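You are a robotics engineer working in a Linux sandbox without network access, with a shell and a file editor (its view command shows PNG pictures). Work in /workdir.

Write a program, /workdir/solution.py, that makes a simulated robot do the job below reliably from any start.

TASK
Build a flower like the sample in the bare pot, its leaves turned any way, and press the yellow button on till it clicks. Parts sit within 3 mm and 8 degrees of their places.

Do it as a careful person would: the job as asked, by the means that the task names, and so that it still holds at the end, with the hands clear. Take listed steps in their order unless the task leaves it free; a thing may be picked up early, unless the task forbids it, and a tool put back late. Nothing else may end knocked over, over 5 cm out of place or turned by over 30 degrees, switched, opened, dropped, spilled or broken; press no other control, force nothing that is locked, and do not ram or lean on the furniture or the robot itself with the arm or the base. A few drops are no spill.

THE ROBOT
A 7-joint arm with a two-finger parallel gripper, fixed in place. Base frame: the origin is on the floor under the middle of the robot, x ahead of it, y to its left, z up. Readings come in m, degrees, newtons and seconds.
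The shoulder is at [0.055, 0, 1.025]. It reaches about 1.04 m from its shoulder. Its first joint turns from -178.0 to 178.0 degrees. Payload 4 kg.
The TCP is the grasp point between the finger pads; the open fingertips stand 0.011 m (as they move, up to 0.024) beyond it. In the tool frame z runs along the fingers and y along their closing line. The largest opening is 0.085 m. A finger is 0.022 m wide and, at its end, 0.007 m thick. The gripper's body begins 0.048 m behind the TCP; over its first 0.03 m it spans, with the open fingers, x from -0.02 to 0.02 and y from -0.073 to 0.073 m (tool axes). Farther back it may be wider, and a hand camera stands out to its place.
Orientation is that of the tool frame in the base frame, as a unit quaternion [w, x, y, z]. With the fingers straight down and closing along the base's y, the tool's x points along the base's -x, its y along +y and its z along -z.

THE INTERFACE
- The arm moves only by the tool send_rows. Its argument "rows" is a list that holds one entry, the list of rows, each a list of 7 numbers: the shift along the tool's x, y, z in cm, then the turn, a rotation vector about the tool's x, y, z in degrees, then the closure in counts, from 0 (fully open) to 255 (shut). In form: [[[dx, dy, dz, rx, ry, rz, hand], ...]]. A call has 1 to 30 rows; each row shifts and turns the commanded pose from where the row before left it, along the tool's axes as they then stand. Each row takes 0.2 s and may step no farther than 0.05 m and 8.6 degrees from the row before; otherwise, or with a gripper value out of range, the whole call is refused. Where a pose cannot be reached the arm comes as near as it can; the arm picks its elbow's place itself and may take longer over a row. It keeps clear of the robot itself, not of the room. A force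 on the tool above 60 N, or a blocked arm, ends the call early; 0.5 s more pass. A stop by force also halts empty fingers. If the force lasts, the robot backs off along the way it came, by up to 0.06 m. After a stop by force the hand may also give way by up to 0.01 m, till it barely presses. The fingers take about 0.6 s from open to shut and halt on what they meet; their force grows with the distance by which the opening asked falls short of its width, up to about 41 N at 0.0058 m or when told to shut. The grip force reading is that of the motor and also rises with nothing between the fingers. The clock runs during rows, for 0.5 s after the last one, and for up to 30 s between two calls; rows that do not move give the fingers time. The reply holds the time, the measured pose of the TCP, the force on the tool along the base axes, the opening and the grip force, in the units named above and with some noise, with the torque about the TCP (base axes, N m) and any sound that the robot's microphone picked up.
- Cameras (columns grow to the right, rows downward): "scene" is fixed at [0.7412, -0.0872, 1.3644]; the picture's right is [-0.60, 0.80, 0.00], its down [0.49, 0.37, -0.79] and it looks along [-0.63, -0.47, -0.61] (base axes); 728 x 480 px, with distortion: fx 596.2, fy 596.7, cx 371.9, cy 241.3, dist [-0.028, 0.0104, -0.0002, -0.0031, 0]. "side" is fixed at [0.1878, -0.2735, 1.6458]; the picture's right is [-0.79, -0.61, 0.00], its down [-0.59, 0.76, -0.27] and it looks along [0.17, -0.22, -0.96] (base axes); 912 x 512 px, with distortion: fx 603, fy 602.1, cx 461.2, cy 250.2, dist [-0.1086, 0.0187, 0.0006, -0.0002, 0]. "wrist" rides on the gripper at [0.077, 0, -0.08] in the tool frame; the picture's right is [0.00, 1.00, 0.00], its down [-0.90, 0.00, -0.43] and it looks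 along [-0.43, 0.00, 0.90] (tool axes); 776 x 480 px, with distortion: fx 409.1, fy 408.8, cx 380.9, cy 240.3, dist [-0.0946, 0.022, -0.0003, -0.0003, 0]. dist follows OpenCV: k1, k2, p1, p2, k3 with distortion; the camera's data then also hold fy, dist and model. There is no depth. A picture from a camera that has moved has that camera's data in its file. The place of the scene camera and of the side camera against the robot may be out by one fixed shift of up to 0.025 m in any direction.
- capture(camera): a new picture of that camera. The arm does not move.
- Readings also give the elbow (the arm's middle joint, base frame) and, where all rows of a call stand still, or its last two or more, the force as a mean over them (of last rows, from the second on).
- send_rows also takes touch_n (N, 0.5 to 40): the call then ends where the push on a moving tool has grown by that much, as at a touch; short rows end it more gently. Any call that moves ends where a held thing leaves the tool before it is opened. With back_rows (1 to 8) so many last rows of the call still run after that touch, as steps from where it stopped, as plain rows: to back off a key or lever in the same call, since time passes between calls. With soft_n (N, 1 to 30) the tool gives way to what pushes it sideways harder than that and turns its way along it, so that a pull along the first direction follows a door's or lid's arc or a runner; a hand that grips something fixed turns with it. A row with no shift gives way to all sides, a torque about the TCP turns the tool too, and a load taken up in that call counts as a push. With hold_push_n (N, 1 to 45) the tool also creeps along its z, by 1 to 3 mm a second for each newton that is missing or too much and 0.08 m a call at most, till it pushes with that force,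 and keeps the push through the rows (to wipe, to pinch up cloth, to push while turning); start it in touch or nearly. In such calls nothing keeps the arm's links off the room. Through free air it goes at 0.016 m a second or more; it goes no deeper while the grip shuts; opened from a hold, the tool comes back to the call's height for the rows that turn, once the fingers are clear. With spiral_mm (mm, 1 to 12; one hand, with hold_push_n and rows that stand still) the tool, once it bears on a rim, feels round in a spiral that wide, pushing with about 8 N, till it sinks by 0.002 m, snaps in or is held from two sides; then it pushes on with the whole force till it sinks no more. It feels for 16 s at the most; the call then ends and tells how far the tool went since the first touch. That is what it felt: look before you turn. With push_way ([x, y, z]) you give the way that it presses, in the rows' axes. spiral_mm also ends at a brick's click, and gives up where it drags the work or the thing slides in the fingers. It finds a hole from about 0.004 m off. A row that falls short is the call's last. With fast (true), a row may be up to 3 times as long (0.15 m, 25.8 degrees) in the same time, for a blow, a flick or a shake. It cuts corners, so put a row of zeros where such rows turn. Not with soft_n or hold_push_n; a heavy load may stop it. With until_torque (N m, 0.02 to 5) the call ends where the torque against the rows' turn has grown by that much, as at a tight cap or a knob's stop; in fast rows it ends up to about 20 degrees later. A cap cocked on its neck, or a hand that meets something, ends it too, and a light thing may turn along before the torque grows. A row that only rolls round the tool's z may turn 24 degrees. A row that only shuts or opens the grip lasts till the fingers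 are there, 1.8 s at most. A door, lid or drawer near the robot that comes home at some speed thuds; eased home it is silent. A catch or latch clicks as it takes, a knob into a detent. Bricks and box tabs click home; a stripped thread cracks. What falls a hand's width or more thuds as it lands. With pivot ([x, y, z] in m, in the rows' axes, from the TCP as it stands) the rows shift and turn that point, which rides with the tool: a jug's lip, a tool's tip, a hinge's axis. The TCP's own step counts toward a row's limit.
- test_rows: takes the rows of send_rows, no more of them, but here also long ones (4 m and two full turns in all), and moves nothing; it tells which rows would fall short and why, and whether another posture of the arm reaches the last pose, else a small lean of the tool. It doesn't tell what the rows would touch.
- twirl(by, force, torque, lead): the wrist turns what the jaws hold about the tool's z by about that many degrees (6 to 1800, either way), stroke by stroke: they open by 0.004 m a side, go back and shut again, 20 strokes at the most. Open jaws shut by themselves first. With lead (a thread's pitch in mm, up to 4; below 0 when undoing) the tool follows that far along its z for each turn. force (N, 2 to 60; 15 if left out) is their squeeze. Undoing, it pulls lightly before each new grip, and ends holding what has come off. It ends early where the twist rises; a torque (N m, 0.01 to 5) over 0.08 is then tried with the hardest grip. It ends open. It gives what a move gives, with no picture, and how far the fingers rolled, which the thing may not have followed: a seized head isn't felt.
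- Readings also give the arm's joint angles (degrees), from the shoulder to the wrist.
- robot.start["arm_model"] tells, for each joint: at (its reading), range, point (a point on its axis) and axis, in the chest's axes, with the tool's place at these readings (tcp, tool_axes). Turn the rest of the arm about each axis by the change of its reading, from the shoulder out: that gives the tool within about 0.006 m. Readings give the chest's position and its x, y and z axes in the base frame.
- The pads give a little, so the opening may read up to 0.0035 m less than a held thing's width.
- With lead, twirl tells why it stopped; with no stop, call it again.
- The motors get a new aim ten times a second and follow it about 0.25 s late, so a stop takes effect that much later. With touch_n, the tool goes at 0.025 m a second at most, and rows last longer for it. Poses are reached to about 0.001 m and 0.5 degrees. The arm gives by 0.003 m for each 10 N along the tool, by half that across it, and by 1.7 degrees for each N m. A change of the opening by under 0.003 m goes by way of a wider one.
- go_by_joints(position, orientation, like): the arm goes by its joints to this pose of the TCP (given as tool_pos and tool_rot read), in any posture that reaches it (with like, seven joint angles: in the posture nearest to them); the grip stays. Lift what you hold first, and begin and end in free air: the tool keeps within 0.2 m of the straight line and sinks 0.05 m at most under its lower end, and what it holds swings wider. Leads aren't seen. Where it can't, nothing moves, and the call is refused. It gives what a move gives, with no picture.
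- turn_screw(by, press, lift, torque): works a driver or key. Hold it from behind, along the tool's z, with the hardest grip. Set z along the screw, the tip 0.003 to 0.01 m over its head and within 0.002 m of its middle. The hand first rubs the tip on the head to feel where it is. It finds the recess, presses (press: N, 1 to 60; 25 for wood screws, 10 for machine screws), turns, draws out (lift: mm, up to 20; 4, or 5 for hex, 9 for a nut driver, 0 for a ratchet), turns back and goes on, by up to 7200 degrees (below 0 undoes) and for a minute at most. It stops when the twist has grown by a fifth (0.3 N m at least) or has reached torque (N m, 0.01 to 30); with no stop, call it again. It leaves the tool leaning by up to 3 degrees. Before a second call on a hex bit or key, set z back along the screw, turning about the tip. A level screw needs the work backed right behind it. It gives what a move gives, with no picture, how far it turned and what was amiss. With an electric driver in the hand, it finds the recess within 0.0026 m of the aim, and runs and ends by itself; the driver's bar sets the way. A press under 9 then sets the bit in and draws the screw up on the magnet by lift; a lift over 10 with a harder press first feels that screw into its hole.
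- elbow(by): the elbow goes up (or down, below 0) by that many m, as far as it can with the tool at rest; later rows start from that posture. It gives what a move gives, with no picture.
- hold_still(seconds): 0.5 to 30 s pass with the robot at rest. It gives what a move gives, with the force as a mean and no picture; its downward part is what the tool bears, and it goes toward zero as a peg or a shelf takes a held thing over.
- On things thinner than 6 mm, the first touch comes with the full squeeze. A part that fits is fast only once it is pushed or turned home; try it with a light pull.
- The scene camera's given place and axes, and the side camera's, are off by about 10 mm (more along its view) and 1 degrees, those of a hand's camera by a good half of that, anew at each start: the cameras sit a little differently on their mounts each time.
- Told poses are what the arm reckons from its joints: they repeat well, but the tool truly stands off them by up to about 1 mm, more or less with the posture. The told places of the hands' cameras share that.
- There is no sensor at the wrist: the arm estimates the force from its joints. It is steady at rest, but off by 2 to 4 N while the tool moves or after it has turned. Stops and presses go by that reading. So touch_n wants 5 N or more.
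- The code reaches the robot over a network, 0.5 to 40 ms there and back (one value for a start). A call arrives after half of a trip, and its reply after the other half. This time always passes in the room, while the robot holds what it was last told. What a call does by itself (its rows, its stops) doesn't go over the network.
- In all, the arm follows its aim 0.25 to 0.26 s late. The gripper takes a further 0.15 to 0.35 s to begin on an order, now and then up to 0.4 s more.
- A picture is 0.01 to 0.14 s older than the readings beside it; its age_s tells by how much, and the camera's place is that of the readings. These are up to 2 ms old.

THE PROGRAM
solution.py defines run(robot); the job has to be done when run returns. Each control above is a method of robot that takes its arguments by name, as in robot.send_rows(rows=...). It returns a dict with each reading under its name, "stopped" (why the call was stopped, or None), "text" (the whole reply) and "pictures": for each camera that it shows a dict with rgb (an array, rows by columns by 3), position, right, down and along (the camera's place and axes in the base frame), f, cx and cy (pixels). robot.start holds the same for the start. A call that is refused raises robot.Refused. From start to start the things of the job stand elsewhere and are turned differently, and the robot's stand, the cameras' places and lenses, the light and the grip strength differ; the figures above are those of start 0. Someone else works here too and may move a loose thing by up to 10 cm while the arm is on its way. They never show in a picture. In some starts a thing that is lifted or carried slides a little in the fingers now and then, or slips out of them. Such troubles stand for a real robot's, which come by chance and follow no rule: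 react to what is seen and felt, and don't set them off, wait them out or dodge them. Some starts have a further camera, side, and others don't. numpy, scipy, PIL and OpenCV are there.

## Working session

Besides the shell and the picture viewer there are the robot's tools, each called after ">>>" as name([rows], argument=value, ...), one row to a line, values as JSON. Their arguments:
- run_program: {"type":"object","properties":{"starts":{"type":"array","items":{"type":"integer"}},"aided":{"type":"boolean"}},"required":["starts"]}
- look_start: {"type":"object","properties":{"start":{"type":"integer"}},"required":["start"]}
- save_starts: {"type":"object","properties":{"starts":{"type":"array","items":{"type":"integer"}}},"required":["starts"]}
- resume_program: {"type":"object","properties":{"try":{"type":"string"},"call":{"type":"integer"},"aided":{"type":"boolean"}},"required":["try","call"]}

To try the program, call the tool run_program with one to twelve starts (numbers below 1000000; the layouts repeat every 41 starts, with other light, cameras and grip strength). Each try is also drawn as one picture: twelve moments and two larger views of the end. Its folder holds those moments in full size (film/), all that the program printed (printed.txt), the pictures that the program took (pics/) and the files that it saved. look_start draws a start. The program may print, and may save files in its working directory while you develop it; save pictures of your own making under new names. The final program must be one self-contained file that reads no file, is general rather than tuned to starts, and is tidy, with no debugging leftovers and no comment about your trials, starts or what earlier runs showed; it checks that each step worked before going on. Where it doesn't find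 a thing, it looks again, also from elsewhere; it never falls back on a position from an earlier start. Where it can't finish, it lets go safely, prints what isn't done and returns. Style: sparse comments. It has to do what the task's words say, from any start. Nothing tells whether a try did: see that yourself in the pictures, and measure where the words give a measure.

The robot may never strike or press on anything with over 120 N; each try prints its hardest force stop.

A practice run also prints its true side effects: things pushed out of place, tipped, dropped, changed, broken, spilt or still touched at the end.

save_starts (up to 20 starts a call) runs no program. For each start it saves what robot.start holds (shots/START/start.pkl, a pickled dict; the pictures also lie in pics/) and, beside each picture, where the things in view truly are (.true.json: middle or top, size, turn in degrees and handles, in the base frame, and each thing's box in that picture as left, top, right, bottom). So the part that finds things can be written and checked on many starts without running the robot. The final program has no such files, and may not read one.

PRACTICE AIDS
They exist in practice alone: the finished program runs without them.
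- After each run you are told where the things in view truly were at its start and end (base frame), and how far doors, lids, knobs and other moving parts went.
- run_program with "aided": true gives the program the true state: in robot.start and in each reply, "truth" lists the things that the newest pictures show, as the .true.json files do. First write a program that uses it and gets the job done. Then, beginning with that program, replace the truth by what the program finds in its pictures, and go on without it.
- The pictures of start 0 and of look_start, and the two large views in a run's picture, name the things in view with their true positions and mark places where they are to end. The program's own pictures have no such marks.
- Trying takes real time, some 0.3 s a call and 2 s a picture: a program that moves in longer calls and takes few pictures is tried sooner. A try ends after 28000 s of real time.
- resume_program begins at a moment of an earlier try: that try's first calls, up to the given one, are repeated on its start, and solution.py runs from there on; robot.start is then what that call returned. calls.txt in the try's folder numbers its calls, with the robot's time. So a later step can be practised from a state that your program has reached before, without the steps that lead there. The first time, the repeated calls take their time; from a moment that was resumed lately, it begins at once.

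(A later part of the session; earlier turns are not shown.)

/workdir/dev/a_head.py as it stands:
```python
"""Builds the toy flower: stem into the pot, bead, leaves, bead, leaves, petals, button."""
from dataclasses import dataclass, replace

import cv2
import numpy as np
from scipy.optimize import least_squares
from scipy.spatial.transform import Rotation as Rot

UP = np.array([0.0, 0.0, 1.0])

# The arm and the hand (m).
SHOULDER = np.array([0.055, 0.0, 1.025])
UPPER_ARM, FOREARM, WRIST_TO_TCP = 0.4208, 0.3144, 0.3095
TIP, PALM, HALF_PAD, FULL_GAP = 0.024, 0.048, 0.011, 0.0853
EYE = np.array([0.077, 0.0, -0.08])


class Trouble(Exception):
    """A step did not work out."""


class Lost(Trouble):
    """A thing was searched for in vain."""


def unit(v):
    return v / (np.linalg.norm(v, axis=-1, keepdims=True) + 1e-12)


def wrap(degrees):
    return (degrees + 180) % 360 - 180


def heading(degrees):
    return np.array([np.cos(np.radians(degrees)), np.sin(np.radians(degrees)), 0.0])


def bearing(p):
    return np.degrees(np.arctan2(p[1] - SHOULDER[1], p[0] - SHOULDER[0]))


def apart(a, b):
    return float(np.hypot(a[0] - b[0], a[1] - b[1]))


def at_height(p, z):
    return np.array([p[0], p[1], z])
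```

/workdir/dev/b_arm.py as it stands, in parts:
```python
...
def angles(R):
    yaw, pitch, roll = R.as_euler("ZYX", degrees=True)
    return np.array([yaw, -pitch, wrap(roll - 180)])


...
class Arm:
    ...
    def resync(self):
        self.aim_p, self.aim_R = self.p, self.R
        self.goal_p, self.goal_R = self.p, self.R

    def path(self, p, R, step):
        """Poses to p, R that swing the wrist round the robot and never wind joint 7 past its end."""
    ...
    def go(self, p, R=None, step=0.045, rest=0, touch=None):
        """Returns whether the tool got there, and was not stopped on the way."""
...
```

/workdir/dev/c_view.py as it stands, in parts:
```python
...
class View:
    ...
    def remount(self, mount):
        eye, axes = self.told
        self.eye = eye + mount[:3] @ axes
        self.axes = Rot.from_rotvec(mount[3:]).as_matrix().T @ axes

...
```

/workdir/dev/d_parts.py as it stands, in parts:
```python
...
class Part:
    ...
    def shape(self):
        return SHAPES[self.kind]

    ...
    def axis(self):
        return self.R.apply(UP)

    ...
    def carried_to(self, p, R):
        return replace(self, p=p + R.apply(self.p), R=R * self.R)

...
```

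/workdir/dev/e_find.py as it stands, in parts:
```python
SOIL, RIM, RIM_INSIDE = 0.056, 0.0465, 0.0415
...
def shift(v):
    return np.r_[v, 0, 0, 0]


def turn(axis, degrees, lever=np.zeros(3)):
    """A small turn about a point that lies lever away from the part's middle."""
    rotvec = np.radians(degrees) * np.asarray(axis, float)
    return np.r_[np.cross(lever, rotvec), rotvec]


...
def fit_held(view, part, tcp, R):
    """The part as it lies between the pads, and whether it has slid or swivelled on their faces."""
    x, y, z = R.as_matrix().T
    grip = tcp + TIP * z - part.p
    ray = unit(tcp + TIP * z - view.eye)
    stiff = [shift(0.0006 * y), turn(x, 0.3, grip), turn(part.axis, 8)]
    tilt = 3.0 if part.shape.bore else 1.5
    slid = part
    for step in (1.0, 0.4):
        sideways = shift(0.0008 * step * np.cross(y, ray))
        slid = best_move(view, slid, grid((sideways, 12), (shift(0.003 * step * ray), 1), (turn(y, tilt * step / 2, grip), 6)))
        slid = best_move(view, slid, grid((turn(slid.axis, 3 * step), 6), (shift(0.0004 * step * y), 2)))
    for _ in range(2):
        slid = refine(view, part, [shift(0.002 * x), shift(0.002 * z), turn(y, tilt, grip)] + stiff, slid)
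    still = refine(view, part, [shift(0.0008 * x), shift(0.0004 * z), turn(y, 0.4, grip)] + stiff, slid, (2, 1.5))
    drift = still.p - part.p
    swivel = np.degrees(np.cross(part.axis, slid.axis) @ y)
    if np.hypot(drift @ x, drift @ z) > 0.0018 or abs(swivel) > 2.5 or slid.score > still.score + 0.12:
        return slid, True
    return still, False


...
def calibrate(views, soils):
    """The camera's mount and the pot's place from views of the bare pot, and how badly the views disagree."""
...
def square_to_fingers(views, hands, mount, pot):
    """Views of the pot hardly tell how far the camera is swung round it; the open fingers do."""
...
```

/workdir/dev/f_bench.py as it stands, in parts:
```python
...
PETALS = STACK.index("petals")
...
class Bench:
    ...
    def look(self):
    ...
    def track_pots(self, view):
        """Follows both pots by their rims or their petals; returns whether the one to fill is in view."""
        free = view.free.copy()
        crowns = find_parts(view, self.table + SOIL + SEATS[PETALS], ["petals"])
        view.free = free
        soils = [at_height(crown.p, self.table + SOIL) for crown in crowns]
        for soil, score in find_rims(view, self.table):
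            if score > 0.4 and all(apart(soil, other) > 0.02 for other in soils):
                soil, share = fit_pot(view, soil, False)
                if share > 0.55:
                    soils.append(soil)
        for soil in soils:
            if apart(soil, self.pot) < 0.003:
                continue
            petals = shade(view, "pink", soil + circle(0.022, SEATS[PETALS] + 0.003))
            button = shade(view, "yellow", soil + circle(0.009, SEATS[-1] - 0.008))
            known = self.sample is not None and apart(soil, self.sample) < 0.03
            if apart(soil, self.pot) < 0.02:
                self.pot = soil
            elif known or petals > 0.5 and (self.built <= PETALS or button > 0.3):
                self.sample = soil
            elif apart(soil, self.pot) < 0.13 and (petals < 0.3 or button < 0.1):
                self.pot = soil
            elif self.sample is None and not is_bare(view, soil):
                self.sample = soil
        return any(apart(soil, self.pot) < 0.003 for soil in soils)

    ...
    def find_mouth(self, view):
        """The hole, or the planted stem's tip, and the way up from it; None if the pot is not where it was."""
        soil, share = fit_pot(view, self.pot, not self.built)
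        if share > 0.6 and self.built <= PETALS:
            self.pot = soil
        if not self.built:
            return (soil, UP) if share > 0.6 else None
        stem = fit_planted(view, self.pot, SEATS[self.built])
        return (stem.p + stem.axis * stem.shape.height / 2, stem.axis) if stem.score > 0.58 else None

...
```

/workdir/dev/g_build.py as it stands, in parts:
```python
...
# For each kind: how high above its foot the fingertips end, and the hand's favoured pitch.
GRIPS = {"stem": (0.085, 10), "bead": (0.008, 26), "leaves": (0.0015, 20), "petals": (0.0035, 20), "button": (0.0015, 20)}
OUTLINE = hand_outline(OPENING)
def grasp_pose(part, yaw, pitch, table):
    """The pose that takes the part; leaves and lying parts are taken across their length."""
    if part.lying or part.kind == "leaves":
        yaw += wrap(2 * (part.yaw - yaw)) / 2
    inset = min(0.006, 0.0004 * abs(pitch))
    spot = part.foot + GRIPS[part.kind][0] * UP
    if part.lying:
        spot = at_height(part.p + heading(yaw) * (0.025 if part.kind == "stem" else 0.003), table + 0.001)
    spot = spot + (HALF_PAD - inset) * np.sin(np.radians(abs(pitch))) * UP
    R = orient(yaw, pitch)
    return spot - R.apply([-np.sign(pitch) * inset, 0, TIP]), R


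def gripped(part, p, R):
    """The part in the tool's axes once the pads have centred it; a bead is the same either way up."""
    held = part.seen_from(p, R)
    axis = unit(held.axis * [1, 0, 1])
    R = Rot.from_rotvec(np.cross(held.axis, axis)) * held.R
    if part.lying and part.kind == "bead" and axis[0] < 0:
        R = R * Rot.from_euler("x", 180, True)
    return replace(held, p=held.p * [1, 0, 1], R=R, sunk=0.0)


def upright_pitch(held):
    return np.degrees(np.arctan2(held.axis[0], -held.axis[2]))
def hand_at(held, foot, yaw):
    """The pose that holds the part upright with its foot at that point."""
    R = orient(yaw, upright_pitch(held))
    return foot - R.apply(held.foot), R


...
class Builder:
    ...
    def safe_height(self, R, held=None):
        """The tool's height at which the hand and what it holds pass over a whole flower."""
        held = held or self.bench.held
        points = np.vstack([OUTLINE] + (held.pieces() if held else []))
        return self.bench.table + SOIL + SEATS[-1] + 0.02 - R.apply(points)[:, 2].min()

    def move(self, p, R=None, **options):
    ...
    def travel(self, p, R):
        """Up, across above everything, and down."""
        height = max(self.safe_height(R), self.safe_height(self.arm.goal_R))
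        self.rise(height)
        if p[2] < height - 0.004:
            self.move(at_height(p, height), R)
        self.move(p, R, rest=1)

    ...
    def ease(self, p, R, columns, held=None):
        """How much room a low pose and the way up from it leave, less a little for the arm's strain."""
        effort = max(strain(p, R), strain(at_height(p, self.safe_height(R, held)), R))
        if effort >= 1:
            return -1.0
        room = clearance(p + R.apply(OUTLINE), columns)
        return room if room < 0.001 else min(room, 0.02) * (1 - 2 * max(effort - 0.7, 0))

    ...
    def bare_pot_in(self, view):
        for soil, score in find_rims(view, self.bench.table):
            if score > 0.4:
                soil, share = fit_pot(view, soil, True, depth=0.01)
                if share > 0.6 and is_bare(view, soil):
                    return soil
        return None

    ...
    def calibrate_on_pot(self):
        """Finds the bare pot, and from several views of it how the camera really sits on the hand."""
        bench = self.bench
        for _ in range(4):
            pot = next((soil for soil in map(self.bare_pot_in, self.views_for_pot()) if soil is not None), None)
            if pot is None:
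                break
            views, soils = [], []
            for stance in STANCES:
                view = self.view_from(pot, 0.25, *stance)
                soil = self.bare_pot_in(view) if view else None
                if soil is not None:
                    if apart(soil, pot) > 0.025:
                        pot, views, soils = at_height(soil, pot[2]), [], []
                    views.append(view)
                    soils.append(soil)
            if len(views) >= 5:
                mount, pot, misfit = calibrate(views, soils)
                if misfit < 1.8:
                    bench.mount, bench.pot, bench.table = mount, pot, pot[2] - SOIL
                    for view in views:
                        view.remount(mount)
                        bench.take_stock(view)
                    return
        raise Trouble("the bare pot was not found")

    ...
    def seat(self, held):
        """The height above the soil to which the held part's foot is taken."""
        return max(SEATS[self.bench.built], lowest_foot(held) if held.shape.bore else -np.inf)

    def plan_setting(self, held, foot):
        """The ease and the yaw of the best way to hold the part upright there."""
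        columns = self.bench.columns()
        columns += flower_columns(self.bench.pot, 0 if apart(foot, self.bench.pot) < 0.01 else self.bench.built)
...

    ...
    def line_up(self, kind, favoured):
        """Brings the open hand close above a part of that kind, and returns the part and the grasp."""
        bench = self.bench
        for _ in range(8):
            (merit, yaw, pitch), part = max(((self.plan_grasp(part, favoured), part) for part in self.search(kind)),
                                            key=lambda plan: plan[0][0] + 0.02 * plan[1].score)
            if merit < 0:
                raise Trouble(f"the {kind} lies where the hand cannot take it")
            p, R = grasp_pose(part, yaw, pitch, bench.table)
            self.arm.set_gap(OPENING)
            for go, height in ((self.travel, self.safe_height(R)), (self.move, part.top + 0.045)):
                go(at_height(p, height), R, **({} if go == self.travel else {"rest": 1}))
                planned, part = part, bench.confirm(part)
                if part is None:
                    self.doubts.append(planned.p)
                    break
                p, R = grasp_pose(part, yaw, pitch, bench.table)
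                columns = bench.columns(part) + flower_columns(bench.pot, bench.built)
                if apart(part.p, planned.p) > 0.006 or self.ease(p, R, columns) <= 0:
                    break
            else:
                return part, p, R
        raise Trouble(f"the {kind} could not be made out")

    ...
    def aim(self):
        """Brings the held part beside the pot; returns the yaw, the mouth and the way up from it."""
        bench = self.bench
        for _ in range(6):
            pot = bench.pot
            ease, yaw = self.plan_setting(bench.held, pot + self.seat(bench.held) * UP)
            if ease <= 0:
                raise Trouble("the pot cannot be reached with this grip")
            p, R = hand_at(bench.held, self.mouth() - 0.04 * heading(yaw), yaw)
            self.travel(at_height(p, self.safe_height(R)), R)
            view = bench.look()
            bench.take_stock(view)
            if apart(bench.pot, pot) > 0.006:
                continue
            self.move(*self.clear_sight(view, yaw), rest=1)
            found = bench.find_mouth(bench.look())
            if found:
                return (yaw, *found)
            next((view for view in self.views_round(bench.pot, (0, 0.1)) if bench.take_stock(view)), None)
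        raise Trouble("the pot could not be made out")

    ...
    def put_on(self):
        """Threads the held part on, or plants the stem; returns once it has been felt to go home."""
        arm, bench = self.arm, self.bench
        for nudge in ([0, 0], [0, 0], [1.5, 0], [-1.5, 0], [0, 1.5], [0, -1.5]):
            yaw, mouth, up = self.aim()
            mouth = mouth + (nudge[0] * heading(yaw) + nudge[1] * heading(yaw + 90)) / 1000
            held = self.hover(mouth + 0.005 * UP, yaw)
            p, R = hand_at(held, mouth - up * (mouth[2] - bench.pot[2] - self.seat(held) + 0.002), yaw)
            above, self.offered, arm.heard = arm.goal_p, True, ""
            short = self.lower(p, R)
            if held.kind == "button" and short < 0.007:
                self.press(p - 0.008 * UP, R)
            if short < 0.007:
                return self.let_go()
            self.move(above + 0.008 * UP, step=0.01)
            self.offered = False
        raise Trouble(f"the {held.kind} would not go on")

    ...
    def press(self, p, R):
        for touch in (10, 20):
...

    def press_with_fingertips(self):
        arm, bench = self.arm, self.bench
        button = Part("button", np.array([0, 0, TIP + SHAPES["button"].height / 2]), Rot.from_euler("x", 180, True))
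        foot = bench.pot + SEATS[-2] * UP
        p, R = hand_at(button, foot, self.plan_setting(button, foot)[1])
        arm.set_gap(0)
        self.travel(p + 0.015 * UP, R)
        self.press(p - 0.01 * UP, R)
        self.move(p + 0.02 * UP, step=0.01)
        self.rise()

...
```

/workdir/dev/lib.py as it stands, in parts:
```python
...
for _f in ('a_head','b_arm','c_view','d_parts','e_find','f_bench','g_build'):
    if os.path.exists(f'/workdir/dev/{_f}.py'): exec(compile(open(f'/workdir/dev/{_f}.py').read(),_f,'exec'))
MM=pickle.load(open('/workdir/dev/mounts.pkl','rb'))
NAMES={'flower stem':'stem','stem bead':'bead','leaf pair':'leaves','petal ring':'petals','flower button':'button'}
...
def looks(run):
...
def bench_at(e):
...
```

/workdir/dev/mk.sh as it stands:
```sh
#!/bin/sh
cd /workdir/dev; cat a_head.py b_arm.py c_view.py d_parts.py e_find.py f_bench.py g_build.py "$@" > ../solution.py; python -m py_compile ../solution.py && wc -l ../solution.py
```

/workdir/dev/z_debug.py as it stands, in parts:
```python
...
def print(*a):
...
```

```bash
cd /workdir && cat > dev/ed.py <<'E'
def sub(f,a,b):
    f='/workdir/dev/'+f+'.py'; s=open(f).read(); assert s.count(a)==1,(f,a,s.count(a)); open(f,'w').write(s.replace(a,b))
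E
python - <<'E'
exec(open('dev/ed.py').read())
# calibration
sub('g_build','''            views, soils = [], []
            for stance''','''            sightings = []
            for stance''')
sub('g_build','''                        pot, views, soils = at_height(soil, pot[2]), [], []
                    views.append(view)
                    soils.append(soil)
            if len(views) >= 5:
                mount, pot, misfit = calibrate(views, soils)
                if misfit < 1.8:
                    bench.mount, bench.pot, bench.table = mount, pot, pot[2] - SOIL
                    for view in views:
                        view.remount(mount)
''','''                        pot, sightings = at_height(soil, pot[2]), []
                    sightings.append((view, soil, (self.arm.p, self.arm.R)))
            if len(sightings) >= 5:
                views, soils, hands = zip(*sightings)
                mount, pot, misfit = calibrate(views, soils)
                if misfit < 1.8:
                    bench.mount, bench.pot, bench.table = square_to_fingers(views, hands, mount, pot), pot, pot[2] - SOIL
                    for view in views:
                        view.remount(bench.mount)
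''')
# held fit
sub('e_find','''    stiff = [shift(0.0006 * y), turn(x, 0.3, grip), turn(part.axis, 8)]
    tilt = 3.0 if part.shape.bore else 1.5
''','''    stiff = [shift(0.0008 * y), turn(x, 0.3, grip), turn(part.axis, 8)]
    tilt = 2.0 if part.shape.bore else 1.5
''')
sub('e_find','''(shift(0.0004 * step * y), 2)))''','''(shift(0.0004 * step * y), 4)))''')
# leaves from any side
sub('g_build','''"leaves": (0.0015, 20), "petals"''','''"leaves": (0.0035, 20), "petals"''')
sub('g_build','''    """The pose that takes the part; leaves and lying parts are taken across their length."""
    if part.lying or part.kind == "leaves":
        yaw += wrap(2 * (part.yaw - yaw)) / 2
    inset = min(0.006, 0.0004 * abs(pitch))
    spot = part.foot + GRIPS[part.kind][0] * UP
''','''    """The pose that takes the part; the fingers end above petals and leaves, unless they can pass beside them."""
    skew = wrap(2 * (part.yaw - yaw)) / 2
    beside = part.lying or part.kind == "leaves" and abs(skew) < 15
    yaw += skew * beside
    inset = min(0.006, 0.0004 * abs(pitch))
    spot = part.foot + (GRIPS[part.kind][0] - 0.002 * beside) * UP
''')
sub('g_build','''        if part.lying or part.kind == "leaves":
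            yaws = [part.yaw] if part.kind == "stem" else [part.yaw, part.yaw + 180]
        plans = []
        for pitch in (-38, -32, -26) if part.lying else (0, 10, 20, 26, 32, 38):
            poses = {yaw: grasp_pose(part, yaw, pitch, bench.table) for yaw in yaws}
            taking, yaw = max((self.ease(p, R, columns, gripped(part, p, R)) - 1e-6 * abs(wrap(yaw - bearing(p))), yaw)
                              for yaw, (p, R) in poses.items())
            held = gripped(part, *poses[yaw])
            setting, _ = self.plan_setting(held, bench.pot + self.seat(held) * UP)
            if min(taking, setting) > 0:
                plans.append((taking + setting - 0.0002 * abs(pitch - favoured), yaw, pitch))
        return max(plans, default=(-1.0, 0.0, 0.0))
''','''        if part.lying:
            yaws = [part.yaw] if part.kind == "stem" else [part.yaw, part.yaw + 180]
        plans = []
        for pitch in (-38, -32, -26) if part.lying else (0, 10, 20, 26, 32, 38):
            poses = [grasp_pose(part, yaw, pitch, bench.table) for yaw in yaws]
            lowest, options = min(p[2] for p, R in poses), []
            for p, R in poses:
                yaw, taking = angles(R)[0], self.ease(p, R, columns, gripped(part, p, R))
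                if taking > 0:
                    options.append((taking - 3 * (p[2] - lowest) - 1e-6 * abs(wrap(yaw - bearing(p))), yaw))
            if options:
                taking, yaw = max(options)
                held = gripped(part, *grasp_pose(part, yaw, pitch, bench.table))
                setting, _ = self.plan_setting(held, bench.pot + self.seat(held) * UP)
                if setting > 0:
                    plans.append((taking + setting - 0.0002 * abs(pitch - favoured), yaw, pitch))
        return max(plans, default=(-1.0, 0.0, 0.0))
''')
sub('g_build','''            if merit < 0:
                raise Trouble(f"the {kind} lies where the hand cannot take it")''','''            if merit == -1:
                raise Trouble(f"there is no room to take the {kind}")''')
sub('g_build','''            for go, height in ((self.travel, self.safe_height(R)), (self.move, part.top + 0.045)):
                go(at_height(p, height), R, **({} if go == self.travel else {"rest": 1}))
''','''            self.travel(at_height(p, self.safe_height(R)), R)
            for close in (False, True):
                if close:
                    self.move(at_height(p, part.top + 0.045), R, rest=1)
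''')
# straighten
sub('g_build','''                self.press(p - 0.008 * UP, R)
            if short''','''                self.press(p - 0.008 * UP, R)
                self.straighten(held, yaw)
            if short''')
sub('g_build','''    def press_with_fingertips(self):''','''    def straighten(self, button, yaw):
        """The stem has play in the pot, so the button is brought back over the hole."""
        p, R = hand_at(button, self.bench.pot, yaw)
        self.arm.resync()
        self.move(at_height(p, self.arm.p[2]), R, step=0.001, rest=1, touch=10)

    def press_with_fingertips(self):''')
sub('f_bench','''            if apart(soil, self.pot) < 0.003:
                continue''','''            if apart(soil, self.pot) < 0.005:
                continue''')
sub('f_bench','''        return any(apart(soil, self.pot) < 0.003 for soil in soils)''','''        return any(apart(soil, self.pot) < 0.005 for soil in soils)''')
sub('f_bench','''        if share > 0.6 and self.built <= PETALS:
            self.pot = soil
''','''        if share > 0.6 and (not self.built or self.built <= PETALS and apart(soil, self.pot) > 0.002):
            self.pot = soil
''')
E
cat > dev/t_hold.py <<'E'
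exec(open('/workdir/dev/lib.py').read())
# replay all held looks: error of the foot against truth, by kind
import collections
runs=[os.path.basename(r) for r in sorted(glob.glob('/workdir/runs/%s_*'%sys.argv[2]))][int(sys.argv[1])::2]
for run in runs:
    L=looks(run); V=[];S=[];H=[]
    for n in sorted(L)[1:7]:
        B=bench_at(L[n]); B.mount=np.zeros(6); v=B.look(); s=Builder.bare_pot_in(type('x',(),{'bench':B}),v)
        if s is not None: V.append(v); S.append(s); H.append((B.arm.p,B.arm.R))
    m,p,r=calibrate(V,S); m=square_to_fingers(V,H,m,p); last=None; out=[]; sc=[]; g=None
    for n in sorted(L):
        e=L[n]
        if not e['st']['held']: g=None; continue
        B=bench_at(e); B.mount=m
        if g is not None: B.grasped=g
        try: B.look()
        except Trouble as t: out.append(f'{n}:{B.held.kind} BAD'); continue
        g=B.grasped; w=B.held.carried_to(B.arm.p,B.arm.R); sc.append(w.score)
        c=[t for t in e['truth'] or [] if NAMES.get(t['name'])==w.kind and 'centre' in t]
        t=min(c,key=lambda t:np.linalg.norm(t['centre']-w.p)) if c else None
        err=np.linalg.norm((w.p-t['centre'])[:2])*1e3 if t else 0; tilt=np.degrees(np.arccos(w.axis[2]))
        if B.slid or err>2.2: out.append(f"{n}:{w.kind}{' slid'*bool(B.slid)} e{err:.1f} t{tilt:.0f}/{t and t['tilt']}")
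    print(run,len(sc),sc and round(min(sc),2),out[:8])
E
(python dev/t_hold.py 0 '01[46]' > /tmp/a0 2>&1 & python dev/t_hold.py 1 '01[46]' > /tmp/a1 2>&1; wait; cat /tmp/a0 /tmp/a1)
```

```text
014_start3 21 0.69 []
014_start51 21 0.8 []
016_start0 0 [] []
016_start10 23 0.66 ['53:stem slid e0.9 t0/0', '91:leaves slid e0.4 t1/1']
016_start12 16 0.69 []
016_start14 21 0.86 ['107:leaves slid e0.3 t0/1']
016_start16 21 0.68 []
016_start4 21 0.77 []
014_start46 21 0.77 []
014_start9 21 0.77 []
016_start1 39 0.77 ['98:bead slid e0.6 t9/10']
016_start11 21 0.75 []
016_start13 21 0.78 []
016_start15 21 0.8 []
016_start2 58 0.74 []
016_start7 24 0.63 ['50:bead slid e0.8 t0/0', '150:button slid e2.0 t0/1']
```

```bash
cd /workdir && dev/mk.sh z_debug.py
```

```text
1377 ../solution.py
```

>>> run_program(starts=[0,2,12,18,20,21,22,23,24,25,26,27], aided=true)

```text
start 0: the program ran to its end; ended at 227 s after 170 calls; force stops 0; side effects: none; picture: runs/017_start0/film.png
truly, at the start (base frame, m): flower pot middle [0.461, -0.492, 0.788], turned 29.0 degrees; flower stem middle [0.432, -0.283, 0.833], turned -55.0 degrees; stem bead middle [0.239, -0.488, 0.773], turned 60.0 degrees; leaf pair middle [0.286, -0.395, 0.766], turned -92.0 degrees; stem bead middle [0.248, -0.578, 0.773], turned 74.0 degrees; leaf pair middle [0.336, -0.53, 0.766], turned -17.0 degrees; petal ring middle [0.258, -0.707, 0.766], turned -131.0 degrees; flower button middle [0.34, -0.456, 0.769], turned -81.0 degrees
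truly, at the end (base frame, m): flower pot middle [0.461, -0.492, 0.788], turned 29.0 degrees; flower stem middle [0.462, -0.492, 0.851], turned -69.0 degrees; stem bead middle [0.462, -0.492, 0.829], turned 54.0 degrees; leaf pair middle [0.462, -0.492, 0.887], turned -51.0 degrees; stem bead middle [0.462, -0.492, 0.868], turned 65.0 degrees; leaf pair middle [0.462, -0.492, 0.848], turned -52.0 degrees; petal ring middle [0.463, -0.492, 0.9], turned -108.0 degrees; flower button middle [0.462, -0.492, 0.917], turned -114.0 degrees; sample flower middle [0.432, -0.653, 0.843], turned -74.0 degrees; flat paintbrush middle [0.579, -0.397, 0.772], turned 0.0 degrees; drying block middle [0.432, -0.283, 0.774], turned -55.0 degrees; clay flower middle [0.699, -0.419, 0.789], turned -180.0 degrees; silver bottle flip lid middle [0.771, -0.43, 0.872], turned to -0.0 degrees (shut 0.0, open 150.0); clay heart middle [0.644, -0.316, 0.774], turned 180.0 degrees; paint cap middle [0.771, -0.43, 0.861], turned 180.0 degrees; silver paint bottle middle [0.771, -0.43, 0.819], turned 180.0 degrees
truly, parts that move: silver bottle flip lid turns from 0 (shut) to 150 (open) degrees: -0 at the start, -0 to -0 on the way, -0 at the end; right table drawer slides from 0 (shut) to 330 (open) mm: 0 at the start, 0 to 0 on the way, 0 at the end; raw sienna bottle flip lid turns from 0 (shut) to 150 (open) degrees: 0 at the start, 0 to 0 on the way, 0 at the end
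Trying again: the fingers did not close on the petals.
The flower is built and the button clicked.

start 2: the program ran to its end; ended at 267 s after 212 calls; force stops 0; side effects: none; picture: runs/017_start2/film.png
truly, at the start (base frame, m): flower pot middle [0.641, 0.154, 0.788], turned 29.0 degrees; flower stem middle [0.507, 0.267, 0.833], turned -16.0 degrees; stem bead middle [0.416, 0.089, 0.773], turned -87.0 degrees; leaf pair middle [0.433, 0.188, 0.766], turned -29.0 degrees; stem bead middle [0.809, -0.037, 0.773], turned -1.0 degrees; leaf pair middle [0.356, 0.141, 0.766], turned -74.0 degrees; petal ring middle [0.673, -0.129, 0.766], turned -130.0 degrees; flower button middle [0.614, -0.026, 0.769], turned -124.0 degrees; sample flower middle [0.722, 0.043, 0.843], turned -45.0 degrees; drying block middle [0.507, 0.267, 0.774], turned -16.0 degrees
truly, at the end (base frame, m): flower pot middle [0.641, 0.154, 0.788], turned 29.0 degrees; flower stem middle [0.642, 0.155, 0.851], turned -31.0 degrees; stem bead middle [0.642, 0.155, 0.829], turned -34.0 degrees; leaf pair middle [0.643, 0.156, 0.887], turned -81.0 degrees; stem bead middle [0.643, 0.156, 0.868], turned -4.0 degrees; leaf pair middle [0.643, 0.155, 0.848], turned 175.0 degrees; petal ring middle [0.644, 0.156, 0.9], turned -102.0 degrees; flower button middle [0.644, 0.156, 0.917], turned -77.0 degrees; sample flower middle [0.722, 0.043, 0.843], turned -45.0 degrees; flat paintbrush middle [0.654, 0.306, 0.772], turned 45.0 degrees; drying block middle [0.507, 0.268, 0.774], turned -16.0 degrees; silver bottle flip lid middle [0.814, 0.418, 0.872], turned to -0.0 degrees (shut 0.0, open 150.0); clay flower middle [0.755, 0.375, 0.789], turned -135.0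 degrees; paint cap middle [0.814, 0.418, 0.861], turned -135.0 degrees; clay heart middle [0.643, 0.409, 0.774], turned -135.0 degrees; silver paint bottle middle [0.814, 0.418, 0.819], turned -135.0 degrees
truly, parts that move: silver bottle flip lid turns from 0 (shut) to 150 (open) degrees: -0 at the start, -0 to -0 on the way, -0 at the end
The flower is built and the button clicked.

start 12: the program ran to its end; ended at 207 s after 164 calls; force stops 0; side effects: none; picture: runs/017_start12/film.png
truly, at the start (base frame, m): flower pot middle [0.638, 0.014, 0.788], turned 69.0 degrees; flower stem middle [0.548, 0.198, 0.833], turned -61.0 degrees; stem bead middle [0.483, -0.007, 0.773], turned 115.0 degrees; leaf pair middle [0.544, 0.071, 0.766], turned -121.0 degrees; stem bead middle [0.523, -0.042, 0.773], turned -154.0 degrees; leaf pair middle [0.448, 0.102, 0.766], turned -146.0 degrees; petal ring middle [0.749, -0.171, 0.766], turned 95.0 degrees; flower button middle [0.631, -0.119, 0.769], turned -17.0 degrees; drying block middle [0.548, 0.198, 0.774], turned -61.0 degrees; flat paintbrush middle [0.725, 0.235, 0.772], turned 45.0 degrees; water pot middle [0.607, 0.443, 0.8], turned -135.0 degrees
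truly, at the end (base frame, m): flower pot middle [0.638, 0.014, 0.788], turned 69.0 degrees; flower stem middle [0.638, 0.014, 0.851], turned -75.0 degrees; stem bead middle [0.638, 0.014, 0.868], turned 75.0 degrees; leaf pair middle [0.638, 0.014, 0.887], turned -69.0 degrees; stem bead middle [0.638, 0.014, 0.829], turned -106.0 degrees; leaf pair middle [0.638, 0.014, 0.848], turned -178.0 degrees; petal ring middle [0.638, 0.015, 0.9], turned 110.0 degrees; flower button middle [0.638, 0.014, 0.917], turned -29.0 degrees; sample flower middle [0.801, -0.009, 0.843], turned -41.0 degrees; drying block middle [0.548, 0.198, 0.774], turned -61.0 degrees; flat paintbrush middle [0.725, 0.235, 0.772], turned 45.0 degrees; clay heart middle [0.714, 0.338, 0.774], turned -135.0 degrees; clay flower middle [0.826, 0.305, 0.789], turned -135.0 degrees; red paint dish middle [0.94, -0.162, 0.773], turned -135.0 degrees
truly, parts that move: silver bottle flip lid turns from 0 (shut) to 150 (open) degrees: -0 at the start, -0 to -0 on the way, -0 at the end
The flower is built and the button clicked.

start 18: the program ran to its end; ended at 205 s after 159 calls; force stops 0; side effects: none; picture: runs/017_start18/film.png
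truly, at the start (base frame, m): flower pot middle [0.643, 0.149, 0.788], turned -53.0 degrees; flower stem middle [0.55, 0.256, 0.833], turned -41.0 degrees; stem bead middle [0.513, 0.174, 0.773], turned -52.0 degrees; leaf pair middle [0.405, 0.302, 0.766], turned -133.0 degrees; stem bead middle [0.787, -0.128, 0.773], turned -10.0 degrees; leaf pair middle [0.554, 0.101, 0.766], turned -48.0 degrees; petal ring middle [0.675, -0.073, 0.766], turned -67.0 degrees; flower button middle [0.592, 0.007, 0.769], turned -161.0 degrees
truly, at the end (base frame, m): flower pot middle [0.643, 0.149, 0.788], turned -53.0 degrees; flower stem middle [0.643, 0.149, 0.851], turned -56.0 degrees; stem bead middle [0.643, 0.149, 0.868], turned -94.0 degrees; leaf pair middle [0.643, 0.149, 0.848], turned -166.0 degrees; stem bead middle [0.643, 0.149, 0.829], turned 14.0 degrees; leaf pair middle [0.643, 0.15, 0.887], turned -84.0 degrees; petal ring middle [0.643, 0.15, 0.9], turned -46.0 degrees; flower button middle [0.643, 0.149, 0.917], turned -177.0 degrees; drying block middle [0.55, 0.256, 0.774], turned -41.0 degrees; sample flower middle [0.813, 0.04, 0.843], turned -50.0 degrees; flat paintbrush middle [0.725, 0.305, 0.772], turned 45.0 degrees; clay heart middle [0.714, 0.409, 0.774], turned -135.0 degrees; clay flower middle [0.826, 0.375, 0.789], turned -135.0 degrees; silver bottle flip lid middle [0.884, 0.418, 0.872], turned to -0.0 degrees (shut 0.0, open 150.0); paint cap middle [0.885, 0.418, 0.861], turned -135.0 degrees; silver paint bottle middle [0.885, 0.418, 0.819], turned -135.0 degrees
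truly, parts that move: right table drawer slides from 0 (shut) to 330 (open) mm: 0 at the start, 0 to 0 on the way, 0 at the end; silver bottle flip lid turns from 0 (shut) to 150 (open) degrees: -0 at the start, -0 to -0 on the way, -0 at the end
The flower is built and the button clicked.

start 20: the program ran to its end; ended at 220 s after 160 calls; force stops 0; side effects: none; picture: runs/017_start20/film.png
truly, at the start (base frame, m): flower pot middle [0.452, -0.365, 0.788], turned 85.0 degrees; flower stem middle [0.442, -0.162, 0.833], turned -70.0 degrees; stem bead middle [0.36, -0.383, 0.773], turned 37.0 degrees; leaf pair middle [0.284, -0.528, 0.766], turned -145.0 degrees; stem bead middle [0.366, -0.311, 0.773], turned 115.0 degrees; leaf pair middle [0.265, -0.162, 0.766], turned -72.0 degrees; petal ring middle [0.239, -0.288, 0.766], turned -45.0 degrees; flower button middle [0.279, -0.44, 0.769], turned -35.0 degrees; sample flower middle [0.467, -0.5, 0.843], turned -100.0 degrees; drying block middle [0.442, -0.162, 0.774], turned -70.0 degrees; flat paintbrush middle [0.578, -0.247, 0.772], turned 0.0 degrees
truly, at the end (base frame, m): flower pot middle [0.452, -0.365, 0.788], turned 85.0 degrees; flower stem middle [0.453, -0.365, 0.851], turned -90.0 degrees; stem bead middle [0.452, -0.364, 0.868], turned -13.0 degrees; leaf pair middle [0.452, -0.365, 0.848], turned -43.0 degrees; stem bead middle [0.452, -0.365, 0.829], turned 74.0 degrees; leaf pair middle [0.453, -0.365, 0.887], turned -42.0 degrees; petal ring middle [0.453, -0.365, 0.9], turned 39.0 degrees; flower button middle [0.453, -0.365, 0.917], turned -54.0 degrees; sample flower middle [0.467, -0.5, 0.843], turned -100.0 degrees; flat paintbrush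 middle [0.578, -0.247, 0.772], turned 0.0 degrees; drying block middle [0.442, -0.162, 0.774], turned -70.0 degrees; clay flower middle [0.699, -0.269, 0.789], turned 180.0 degrees; silver bottle flip lid middle [0.771, -0.28, 0.872], turned to -0.0 degrees (shut 0.0, open 150.0); paint cap middle [0.771, -0.281, 0.861], turned 180.0 degrees; clay heart middle [0.644, -0.166, 0.774], turned 180.0 degrees; silver paint bottle middle [0.771, -0.281, 0.819], turned 180.0 degrees
truly, parts that move: silver bottle flip lid turns from 0 (shut) to 150 (open) degrees: -0 at the start, -0 to -0 on the way, -0 at the end; raw sienna bottle flip lid turns from 0 (shut) to 150 (open) degrees: 0 at the start, 0 to 0 on the way, 0 at the end
The flower is built and the button clicked.

start 21: the program ran to its end; ended at 213 s after 159 calls; force stops 0; side effects: none; picture: runs/017_start21/film.png
truly, at the start (base frame, m): flower pot middle [0.585, 0.089, 0.788], turned -49.0 degrees; flower stem middle [0.505, 0.214, 0.833], turned -61.0 degrees; stem bead middle [0.48, 0.055, 0.773], turned -46.0 degrees; leaf pair middle [0.419, 0.143, 0.766], turned -105.0 degrees; stem bead middle [0.686, -0.065, 0.773], turned -155.0 degrees; leaf pair middle [0.539, -0.042, 0.766], turned -49.0 degrees; petal ring middle [0.747, -0.121, 0.766], turned 40.0 degrees; flower button middle [0.631, 0.022, 0.769], turned -54.0 degrees; drying block middle [0.505, 0.214, 0.774], turned -61.0 degrees; flat paintbrush middle [0.689, 0.27, 0.772], turned 45.0 degrees; clay heart middle [0.679, 0.373, 0.774], turned -135.0 degrees; water pot middle [0.572, 0.479, 0.8], turned -135.0 degrees; sample flower middle [0.762, 0.023, 0.843], turned -51.0 degrees
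truly, at the end (base frame, m): flower pot middle [0.585, 0.089, 0.788], turned -49.0 degrees; flower stem middle [0.585, 0.089, 0.851], turned -76.0 degrees; stem bead middle [0.584, 0.089, 0.829], turned -95.0 degrees; leaf pair middle [0.585, 0.089, 0.848], turned -170.0 degrees; stem bead middle [0.584, 0.089, 0.868], turned -140.0 degrees; leaf pair middle [0.585, 0.089, 0.887], turned 10.0 degrees; petal ring middle [0.585, 0.09, 0.9], turned 60.0 degrees; flower button middle [0.585, 0.089, 0.917], turned -117.0 degrees; drying block middle [0.505, 0.214, 0.774], turned -61.0 degrees; sample flower middle [0.762, 0.023, 0.843], turned -51.0 degrees; flat paintbrush middle [0.689, 0.27, 0.772], turned 45.0 degrees; clay heart middle [0.679, 0.373, 0.774], turned -135.0 degrees; clay flower middle [0.791, 0.34, 0.789], turned -135.0 degrees; silver bottle flip lid middle [0.849, 0.382, 0.872], turned to -0.0 degrees (shut 0.0, open 150.0); paint cap middle [0.849, 0.382, 0.861], turned -135.0 degrees
truly, parts that move: silver bottle flip lid turns from 0 (shut) to 150 (open) degrees: -0 at the start, -0 to -0 on the way, -0 at the end
The flower is built and the button clicked.

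start 22: the program ran to its end; ended at 216 s after 166 calls; force stops 0; side effects: none; picture: runs/017_start22/film.png
truly, at the start (base frame, m): flower pot middle [0.648, 0.112, 0.788], turned -42.0 degrees; flower stem middle [0.488, 0.214, 0.833], turned -38.0 degrees; stem bead middle [0.365, 0.169, 0.773], turned -73.0 degrees; leaf pair middle [0.517, 0.089, 0.766], turned -157.0 degrees; stem bead middle [0.585, 0.034, 0.773], turned -124.0 degrees; leaf pair middle [0.382, 0.073, 0.766], turned 139.0 degrees; petal ring middle [0.635, -0.094, 0.766], turned -36.0 degrees; flower button middle [0.744, -0.105, 0.769], turned -162.0 degrees; drying block middle [0.488, 0.214, 0.774], turned -38.0 degrees; water pot middle [0.572, 0.479, 0.8], turned -135.0 degrees; tea biscuit middle [0.485, 0.61, 0.792], turned -138.0 degrees; tea biscuit middle [0.501, 0.604, 0.79], turned -138.0 degrees; grape middle [0.53, 0.589, 0.785], turned -135.0 degrees; grape middle [0.545, 0.592, 0.799], turned -135.0 degrees; grape middle [0.566, 0.59, 0.807], turned -135.0 degrees; grape middle [0.553, 0.613, 0.822], turned -135.0 degrees
truly, at the end (base frame, m): flower pot middle [0.648, 0.112, 0.788], turned -42.0 degrees; flower stem middle [0.649, 0.112, 0.851], turned -69.0 degrees; stem bead middle [0.649, 0.112, 0.868], turned -58.0 degrees; leaf pair middle [0.648, 0.112, 0.848], turned -169.0 degrees; stem bead middle [0.649, 0.112, 0.829], turned -145.0 degrees; leaf pair middle [0.649, 0.112, 0.887], turned -169.0 degrees; petal ring middle [0.649, 0.112, 0.9], turned -37.0 degrees; flower button middle [0.649, 0.112, 0.917], turned -163.0 degrees; sample flower middle [0.763, 0.03, 0.843], turned -63.0 degrees; flat paintbrush middle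 [0.689, 0.27, 0.772], turned 45.0 degrees; drying block middle [0.488, 0.214, 0.774], turned -38.0 degrees; clay heart middle [0.679, 0.373, 0.774], turned -135.0 degrees; clay flower middle [0.791, 0.34, 0.789], turned -135.0 degrees; silver bottle flip lid middle [0.849, 0.382, 0.872], turned to -0.0 degrees (shut 0.0, open 150.0); paint cap middle [0.849, 0.382, 0.861], turned -135.0 degrees; silver paint bottle middle [0.849, 0.382, 0.819], turned -135.0 degrees
truly, parts that move: silver bottle flip lid turns from 0 (shut) to 150 (open) degrees: -0 at the start, -0 to -0 on the way, -0 at the end
The flower is built and the button clicked.

start 23: the program ran to its end; ended at 207 s after 159 calls; force stops 0; side effects: none; picture: runs/017_start23/film.png
truly, at the start (base frame, m): flower pot middle [0.72, -0.044, 0.788], turned -151.0 degrees; flower stem middle [0.564, 0.247, 0.833], turned -68.0 degrees; stem bead middle [0.736, 0.059, 0.773], turned -40.0 degrees; leaf pair middle [0.617, 0.087, 0.766], turned 172.0 degrees; stem bead middle [0.745, -0.181, 0.773], turned -80.0 degrees; leaf pair middle [0.516, 0.069, 0.766], turned -55.0 degrees; petal ring middle [0.835, -0.128, 0.766], turned 141.0 degrees; flower button middle [0.708, 0.114, 0.769], turned 104.0 degrees; drying block middle [0.564, 0.247, 0.774], turned -68.0 degrees; water pot middle [0.643, 0.479, 0.8], turned -135.0 degrees
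truly, at the end (base frame, m): flower pot middle [0.72, -0.044, 0.788], turned -151.0 degrees; flower stem middle [0.721, -0.044, 0.851], turned -99.0 degrees; stem bead middle [0.72, -0.045, 0.868], turned 11.0 degrees; leaf pair middle [0.72, -0.045, 0.848], turned 177.0 degrees; stem bead middle [0.72, -0.044, 0.829], turned -101.0 degrees; leaf pair middle [0.721, -0.044, 0.887], turned -4.0 degrees; petal ring middle [0.72, -0.044, 0.9], turned 131.0 degrees; flower button middle [0.721, -0.045, 0.917], turned 90.0 degrees; sample flower middle [0.855, 0.012, 0.843], turned -36.0 degrees; red paint dish middle [0.976, -0.127, 0.773], turned -135.0 degrees; right table drawer middle [0.756, 0.063, 0.653], slid to 0.0 (shut 0.0, open 0.33); flat paintbrush middle [0.76, 0.27, 0.772], turned 45.0 degrees; drying block middle [0.564, 0.247, 0.774], turned -68.0 degrees; fine paintbrush middle [0.964, -0.285, 0.764], turned -44.0 degrees; blank canvas middle [1.054, 0.05, 0.768], turned -47.0 degrees; blue paint dish middle [1.036, -0.187, 0.773], turned -135.0 degrees
truly, parts that move: right table drawer slides from 0 (shut) to 330 (open) mm: 0 at the start, 0 to 0 on the way, 0 at the end; silver bottle flip lid turns from 0 (shut) to 150 (open) degrees: -0 at the start, -0 to -0 on the way, -0 at the end
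The flower is built and the button clicked.

start 24: the program ran to its end; ended at 214 s after 173 calls; force stops 0; side effects: none; picture: runs/017_start24/film.png
truly, at the start (base frame, m): flower pot middle [0.431, -0.445, 0.788], turned -97.0 degrees; flower stem middle [0.474, -0.275, 0.833], turned -83.0 degrees; stem bead middle [0.306, -0.584, 0.773], turned 57.0 degrees; leaf pair middle [0.275, -0.467, 0.766], turned 88.0 degrees; stem bead middle [0.401, -0.232, 0.773], turned -65.0 degrees; leaf pair middle [0.302, -0.356, 0.766], turned -56.0 degrees; petal ring middle [0.378, -0.724, 0.766], turned -60.0 degrees; flower button middle [0.34, -0.25, 0.769], turned -75.0 degrees
truly, at the end (base frame, m): flower pot middle [0.431, -0.445, 0.788], turned -97.0 degrees; flower stem middle [0.431, -0.444, 0.851], turned -101.0 degrees; stem bead middle [0.431, -0.445, 0.829], turned 71.0 degrees; leaf pair middle [0.431, -0.444, 0.848], turned 130.0 degrees; stem bead middle [0.431, -0.444, 0.868], turned -89.0 degrees; leaf pair middle [0.432, -0.444, 0.887], turned -51.0 degrees; petal ring middle [0.432, -0.443, 0.9], turned -57.0 degrees; flower button middle [0.432, -0.443, 0.917], turned -132.0 degrees; sample flower middle [0.524, -0.626, 0.843], turned -100.0 degrees; drying block middle [0.473, -0.275, 0.774], turned -83.0 degrees; flat paintbrush middle [0.628, -0.397, 0.772], turned 0.0 degrees; clay heart middle [0.694, -0.316, 0.774], turned 180.0 degrees; clay flower middle [0.749, -0.419, 0.789], turned 180.0 degrees; silver bottle flip lid middle [0.82, -0.43, 0.872], turned to -0.0 degrees (shut 0.0, open 150.0); paint cap middle [0.821, -0.431, 0.861], turned 180.0 degrees; silver paint bottle middle [0.821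, -0.431, 0.819], turned 180.0 degrees
truly, parts that move: right table drawer slides from 0 (shut) to 330 (open) mm: 0 at the start, 0 to 0 on the way, 0 at the end; silver bottle flip lid turns from 0 (shut) to 150 (open) degrees: -0 at the start, -0 to -0 on the way, -0 at the end
Trying again: the petals slipped out of the fingers.
The flower is built and the button clicked.

start 25: the program ran to its end; ended at 216 s after 159 calls; force stops 0; side effects: none; picture: runs/017_start25/film.png
truly, at the start (base frame, m): flower pot middle [0.679, -0.031, 0.788], turned 138.0 degrees; flower stem middle [0.636, 0.168, 0.833], turned -74.0 degrees; stem bead middle [0.625, -0.09, 0.773], turned -73.0 degrees; leaf pair middle [0.536, 0.06, 0.766], turned 157.0 degrees; stem bead middle [0.576, -0.036, 0.773], turned -116.0 degrees; leaf pair middle [0.765, 0.048, 0.766], turned -144.0 degrees; petal ring middle [0.746, -0.196, 0.766], turned 44.0 degrees; flower button middle [0.659, 0.06, 0.769], turned 131.0 degrees
truly, at the end (base frame, m): flower pot middle [0.679, -0.031, 0.788], turned 138.0 degrees; flower stem middle [0.678, -0.031, 0.851], turned -93.0 degrees; stem bead middle [0.679, -0.031, 0.868], turned -111.0 degrees; leaf pair middle [0.678, -0.031, 0.848], turned 177.0 degrees; stem bead middle [0.679, -0.031, 0.829], turned -150.0 degrees; leaf pair middle [0.679, -0.031, 0.887], turned -57.0 degrees; petal ring middle [0.678, -0.031, 0.9], turned 62.0 degrees; flower button middle [0.678, -0.031, 0.917], turned -148.0 degrees; sample flower middle [0.83, -0.082, 0.843], turned -26.0 degrees; drying block middle [0.636, 0.168, 0.774], turned -74.0 degrees; flat paintbrush middle [0.796, 0.164, 0.772], turned 45.0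 degrees; clay heart middle [0.785, 0.267, 0.774], turned -135.0 degrees; clay flower middle [0.897, 0.234, 0.789], turned -135.0 degrees; silver bottle flip lid middle [0.955, 0.276, 0.872], turned to -0.0 degrees (shut 0.0, open 150.0)
truly, parts that move: right table drawer slides from 0 (shut) to 330 (open) mm: 0 at the start, 0 to 0 on the way, 0 at the end; silver bottle flip lid turns from 0 (shut) to 150 (open) degrees: -0 at the start, -0 to -0 on the way, -0 at the end; raw sienna bottle flip lid turns from 0 (shut) to 150 (open) degrees: 0 at the start, 0 to 0 on the way, 0 at the end
The flower is built and the button clicked.

start 26: the program ran to its end; ended at 234 s after 163 calls; force stops 0; side effects: none; picture: runs/017_start26/film.png
truly, at the start (base frame, m): flower pot middle [0.729, 0.141, 0.788], turned 33.0 degrees; flower stem middle [0.526, 0.194, 0.833], turned -16.0 degrees; stem bead middle [0.767, -0.031, 0.773], turned -131.0 degrees; leaf pair middle [0.397, 0.264, 0.766], turned 79.0 degrees; stem bead middle [0.658, -0.029, 0.773], turned -105.0 degrees; leaf pair middle [0.433, 0.131, 0.766], turned -66.0 degrees; petal ring middle [0.756, -0.15, 0.766], turned -105.0 degrees; flower button middle [0.518, 0.062, 0.769], turned -128.0 degrees
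truly, at the end (base frame, m): flower pot middle [0.729, 0.141, 0.788], turned 33.0 degrees; flower stem middle [0.729, 0.141, 0.851], turned -27.0 degrees; stem bead middle [0.73, 0.141, 0.868], turned -108.0 degrees; leaf pair middle [0.73, 0.141, 0.848], turned 12.0 degrees; stem bead middle [0.73, 0.141, 0.829], turned -98.0 degrees; leaf pair middle [0.73, 0.14, 0.887], turned -114.0 degrees; petal ring middle [0.73, 0.141, 0.9], turned -81.0 degrees; flower button middle [0.73, 0.141, 0.917], turned -164.0 degrees; sample flower middle [0.824, 0.041, 0.843], turned -77.0 degrees; flat paintbrush middle [0.725, 0.306, 0.772], turned 45.0 degrees; drying block middle [0.526, 0.194, 0.774], turned -16.0 degrees; silver bottle flip lid middle [0.884, 0.418, 0.872], turned to -0.0 degrees (shut 0.0, open 150.0); clay flower middle [0.826, 0.375, 0.789], turned -135.0 degrees; paint cap middle [0.885, 0.418, 0.861], turned -135.0 degrees; clay heart middle [0.714, 0.409, 0.774], turned -135.0 degrees; right table drawer middle [0.721, 0.099, 0.653], slid to 0.0 (shut 0.0, open 0.33)
truly, parts that move: right table drawer slides from 0 (shut) to 330 (open) mm: 0 at the start, 0 to 0 on the way, 0 at the end; silver bottle flip lid turns from 0 (shut) to 150 (open) degrees: -0 at the start, -0 to -0 on the way, -0 at the end
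The flower is built and the button clicked.

start 27: the program ran to its end; ended at 222 s after 160 calls; force stops 0; side effects: none; picture: runs/017_start27/film.png
truly, at the start (base frame, m): flower pot middle [0.735, 0.064, 0.788], turned 134.0 degrees; flower stem middle [0.549, 0.164, 0.833], turned -65.0 degrees; stem bead middle [0.469, 0.073, 0.773], turned 102.0 degrees; leaf pair middle [0.626, -0.04, 0.766], turned -130.0 degrees; stem bead middle [0.647, -0.131, 0.773], turned -74.0 degrees; leaf pair middle [0.547, 0.023, 0.766], turned -51.0 degrees; petal ring middle [0.782, -0.175, 0.766], turned -118.0 degrees; flower button middle [0.619, 0.057, 0.769], turned -28.0 degrees; drying block middle [0.549, 0.164, 0.774], turned -65.0 degrees; water pot middle [0.643, 0.408, 0.8], turned -135.0 degrees; clay heart middle [0.749, 0.303, 0.774], turned -135.0 degrees; flat paintbrush middle [0.76, 0.199, 0.772], turned 45.0 degrees; grape middle [0.637, 0.519, 0.807], turned -135.0 degrees; grape middle [0.616, 0.522, 0.799], turned -135.0 degrees; grape middle [0.601, 0.518, 0.785], turned -135.0 degrees; grape middle [0.624, 0.542, 0.822], turned -135.0 degrees
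truly, at the end (base frame, m): flower pot middle [0.735, 0.064, 0.788], turned 134.0 degrees; flower stem middle [0.736, 0.064, 0.851], turned -78.0 degrees; stem bead middle [0.736, 0.065, 0.868], turned 138.0 degrees; leaf pair middle [0.736, 0.064, 0.848], turned -175.0 degrees; stem bead middle [0.736, 0.064, 0.829], turned -62.0 degrees; leaf pair middle [0.736, 0.064, 0.887], turned 5.0 degrees; petal ring middle [0.736, 0.064, 0.9], turned -100.0 degrees; flower button middle [0.736, 0.064, 0.917], turned -78.0 degrees; sample flower middle [0.817, -0.025, 0.843], turned -62.0 degrees; flat paintbrush middle [0.76, 0.199, 0.772], turned 45.0 degrees; drying block middle [0.549, 0.164, 0.774], turned -65.0 degrees; clay heart middle [0.749, 0.303, 0.774], turned -135.0 degrees; silver bottle flip lid middle [0.92, 0.311, 0.872], turned to -0.0 degrees (shut 0.0, open 150.0); clay flower middle [0.861, 0.269, 0.789], turned -135.0 degrees; paint cap middle [0.92, 0.312, 0.861], turned -135.0 degrees; silver paint bottle middle [0.92, 0.312, 0.819], turned -135.0 degrees
truly, parts that move: silver bottle flip lid turns from 0 (shut) to 150 (open) degrees: -0 at the start, -0 to -0 on the way, -0 at the end
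The flower is built and the button clicked.
```

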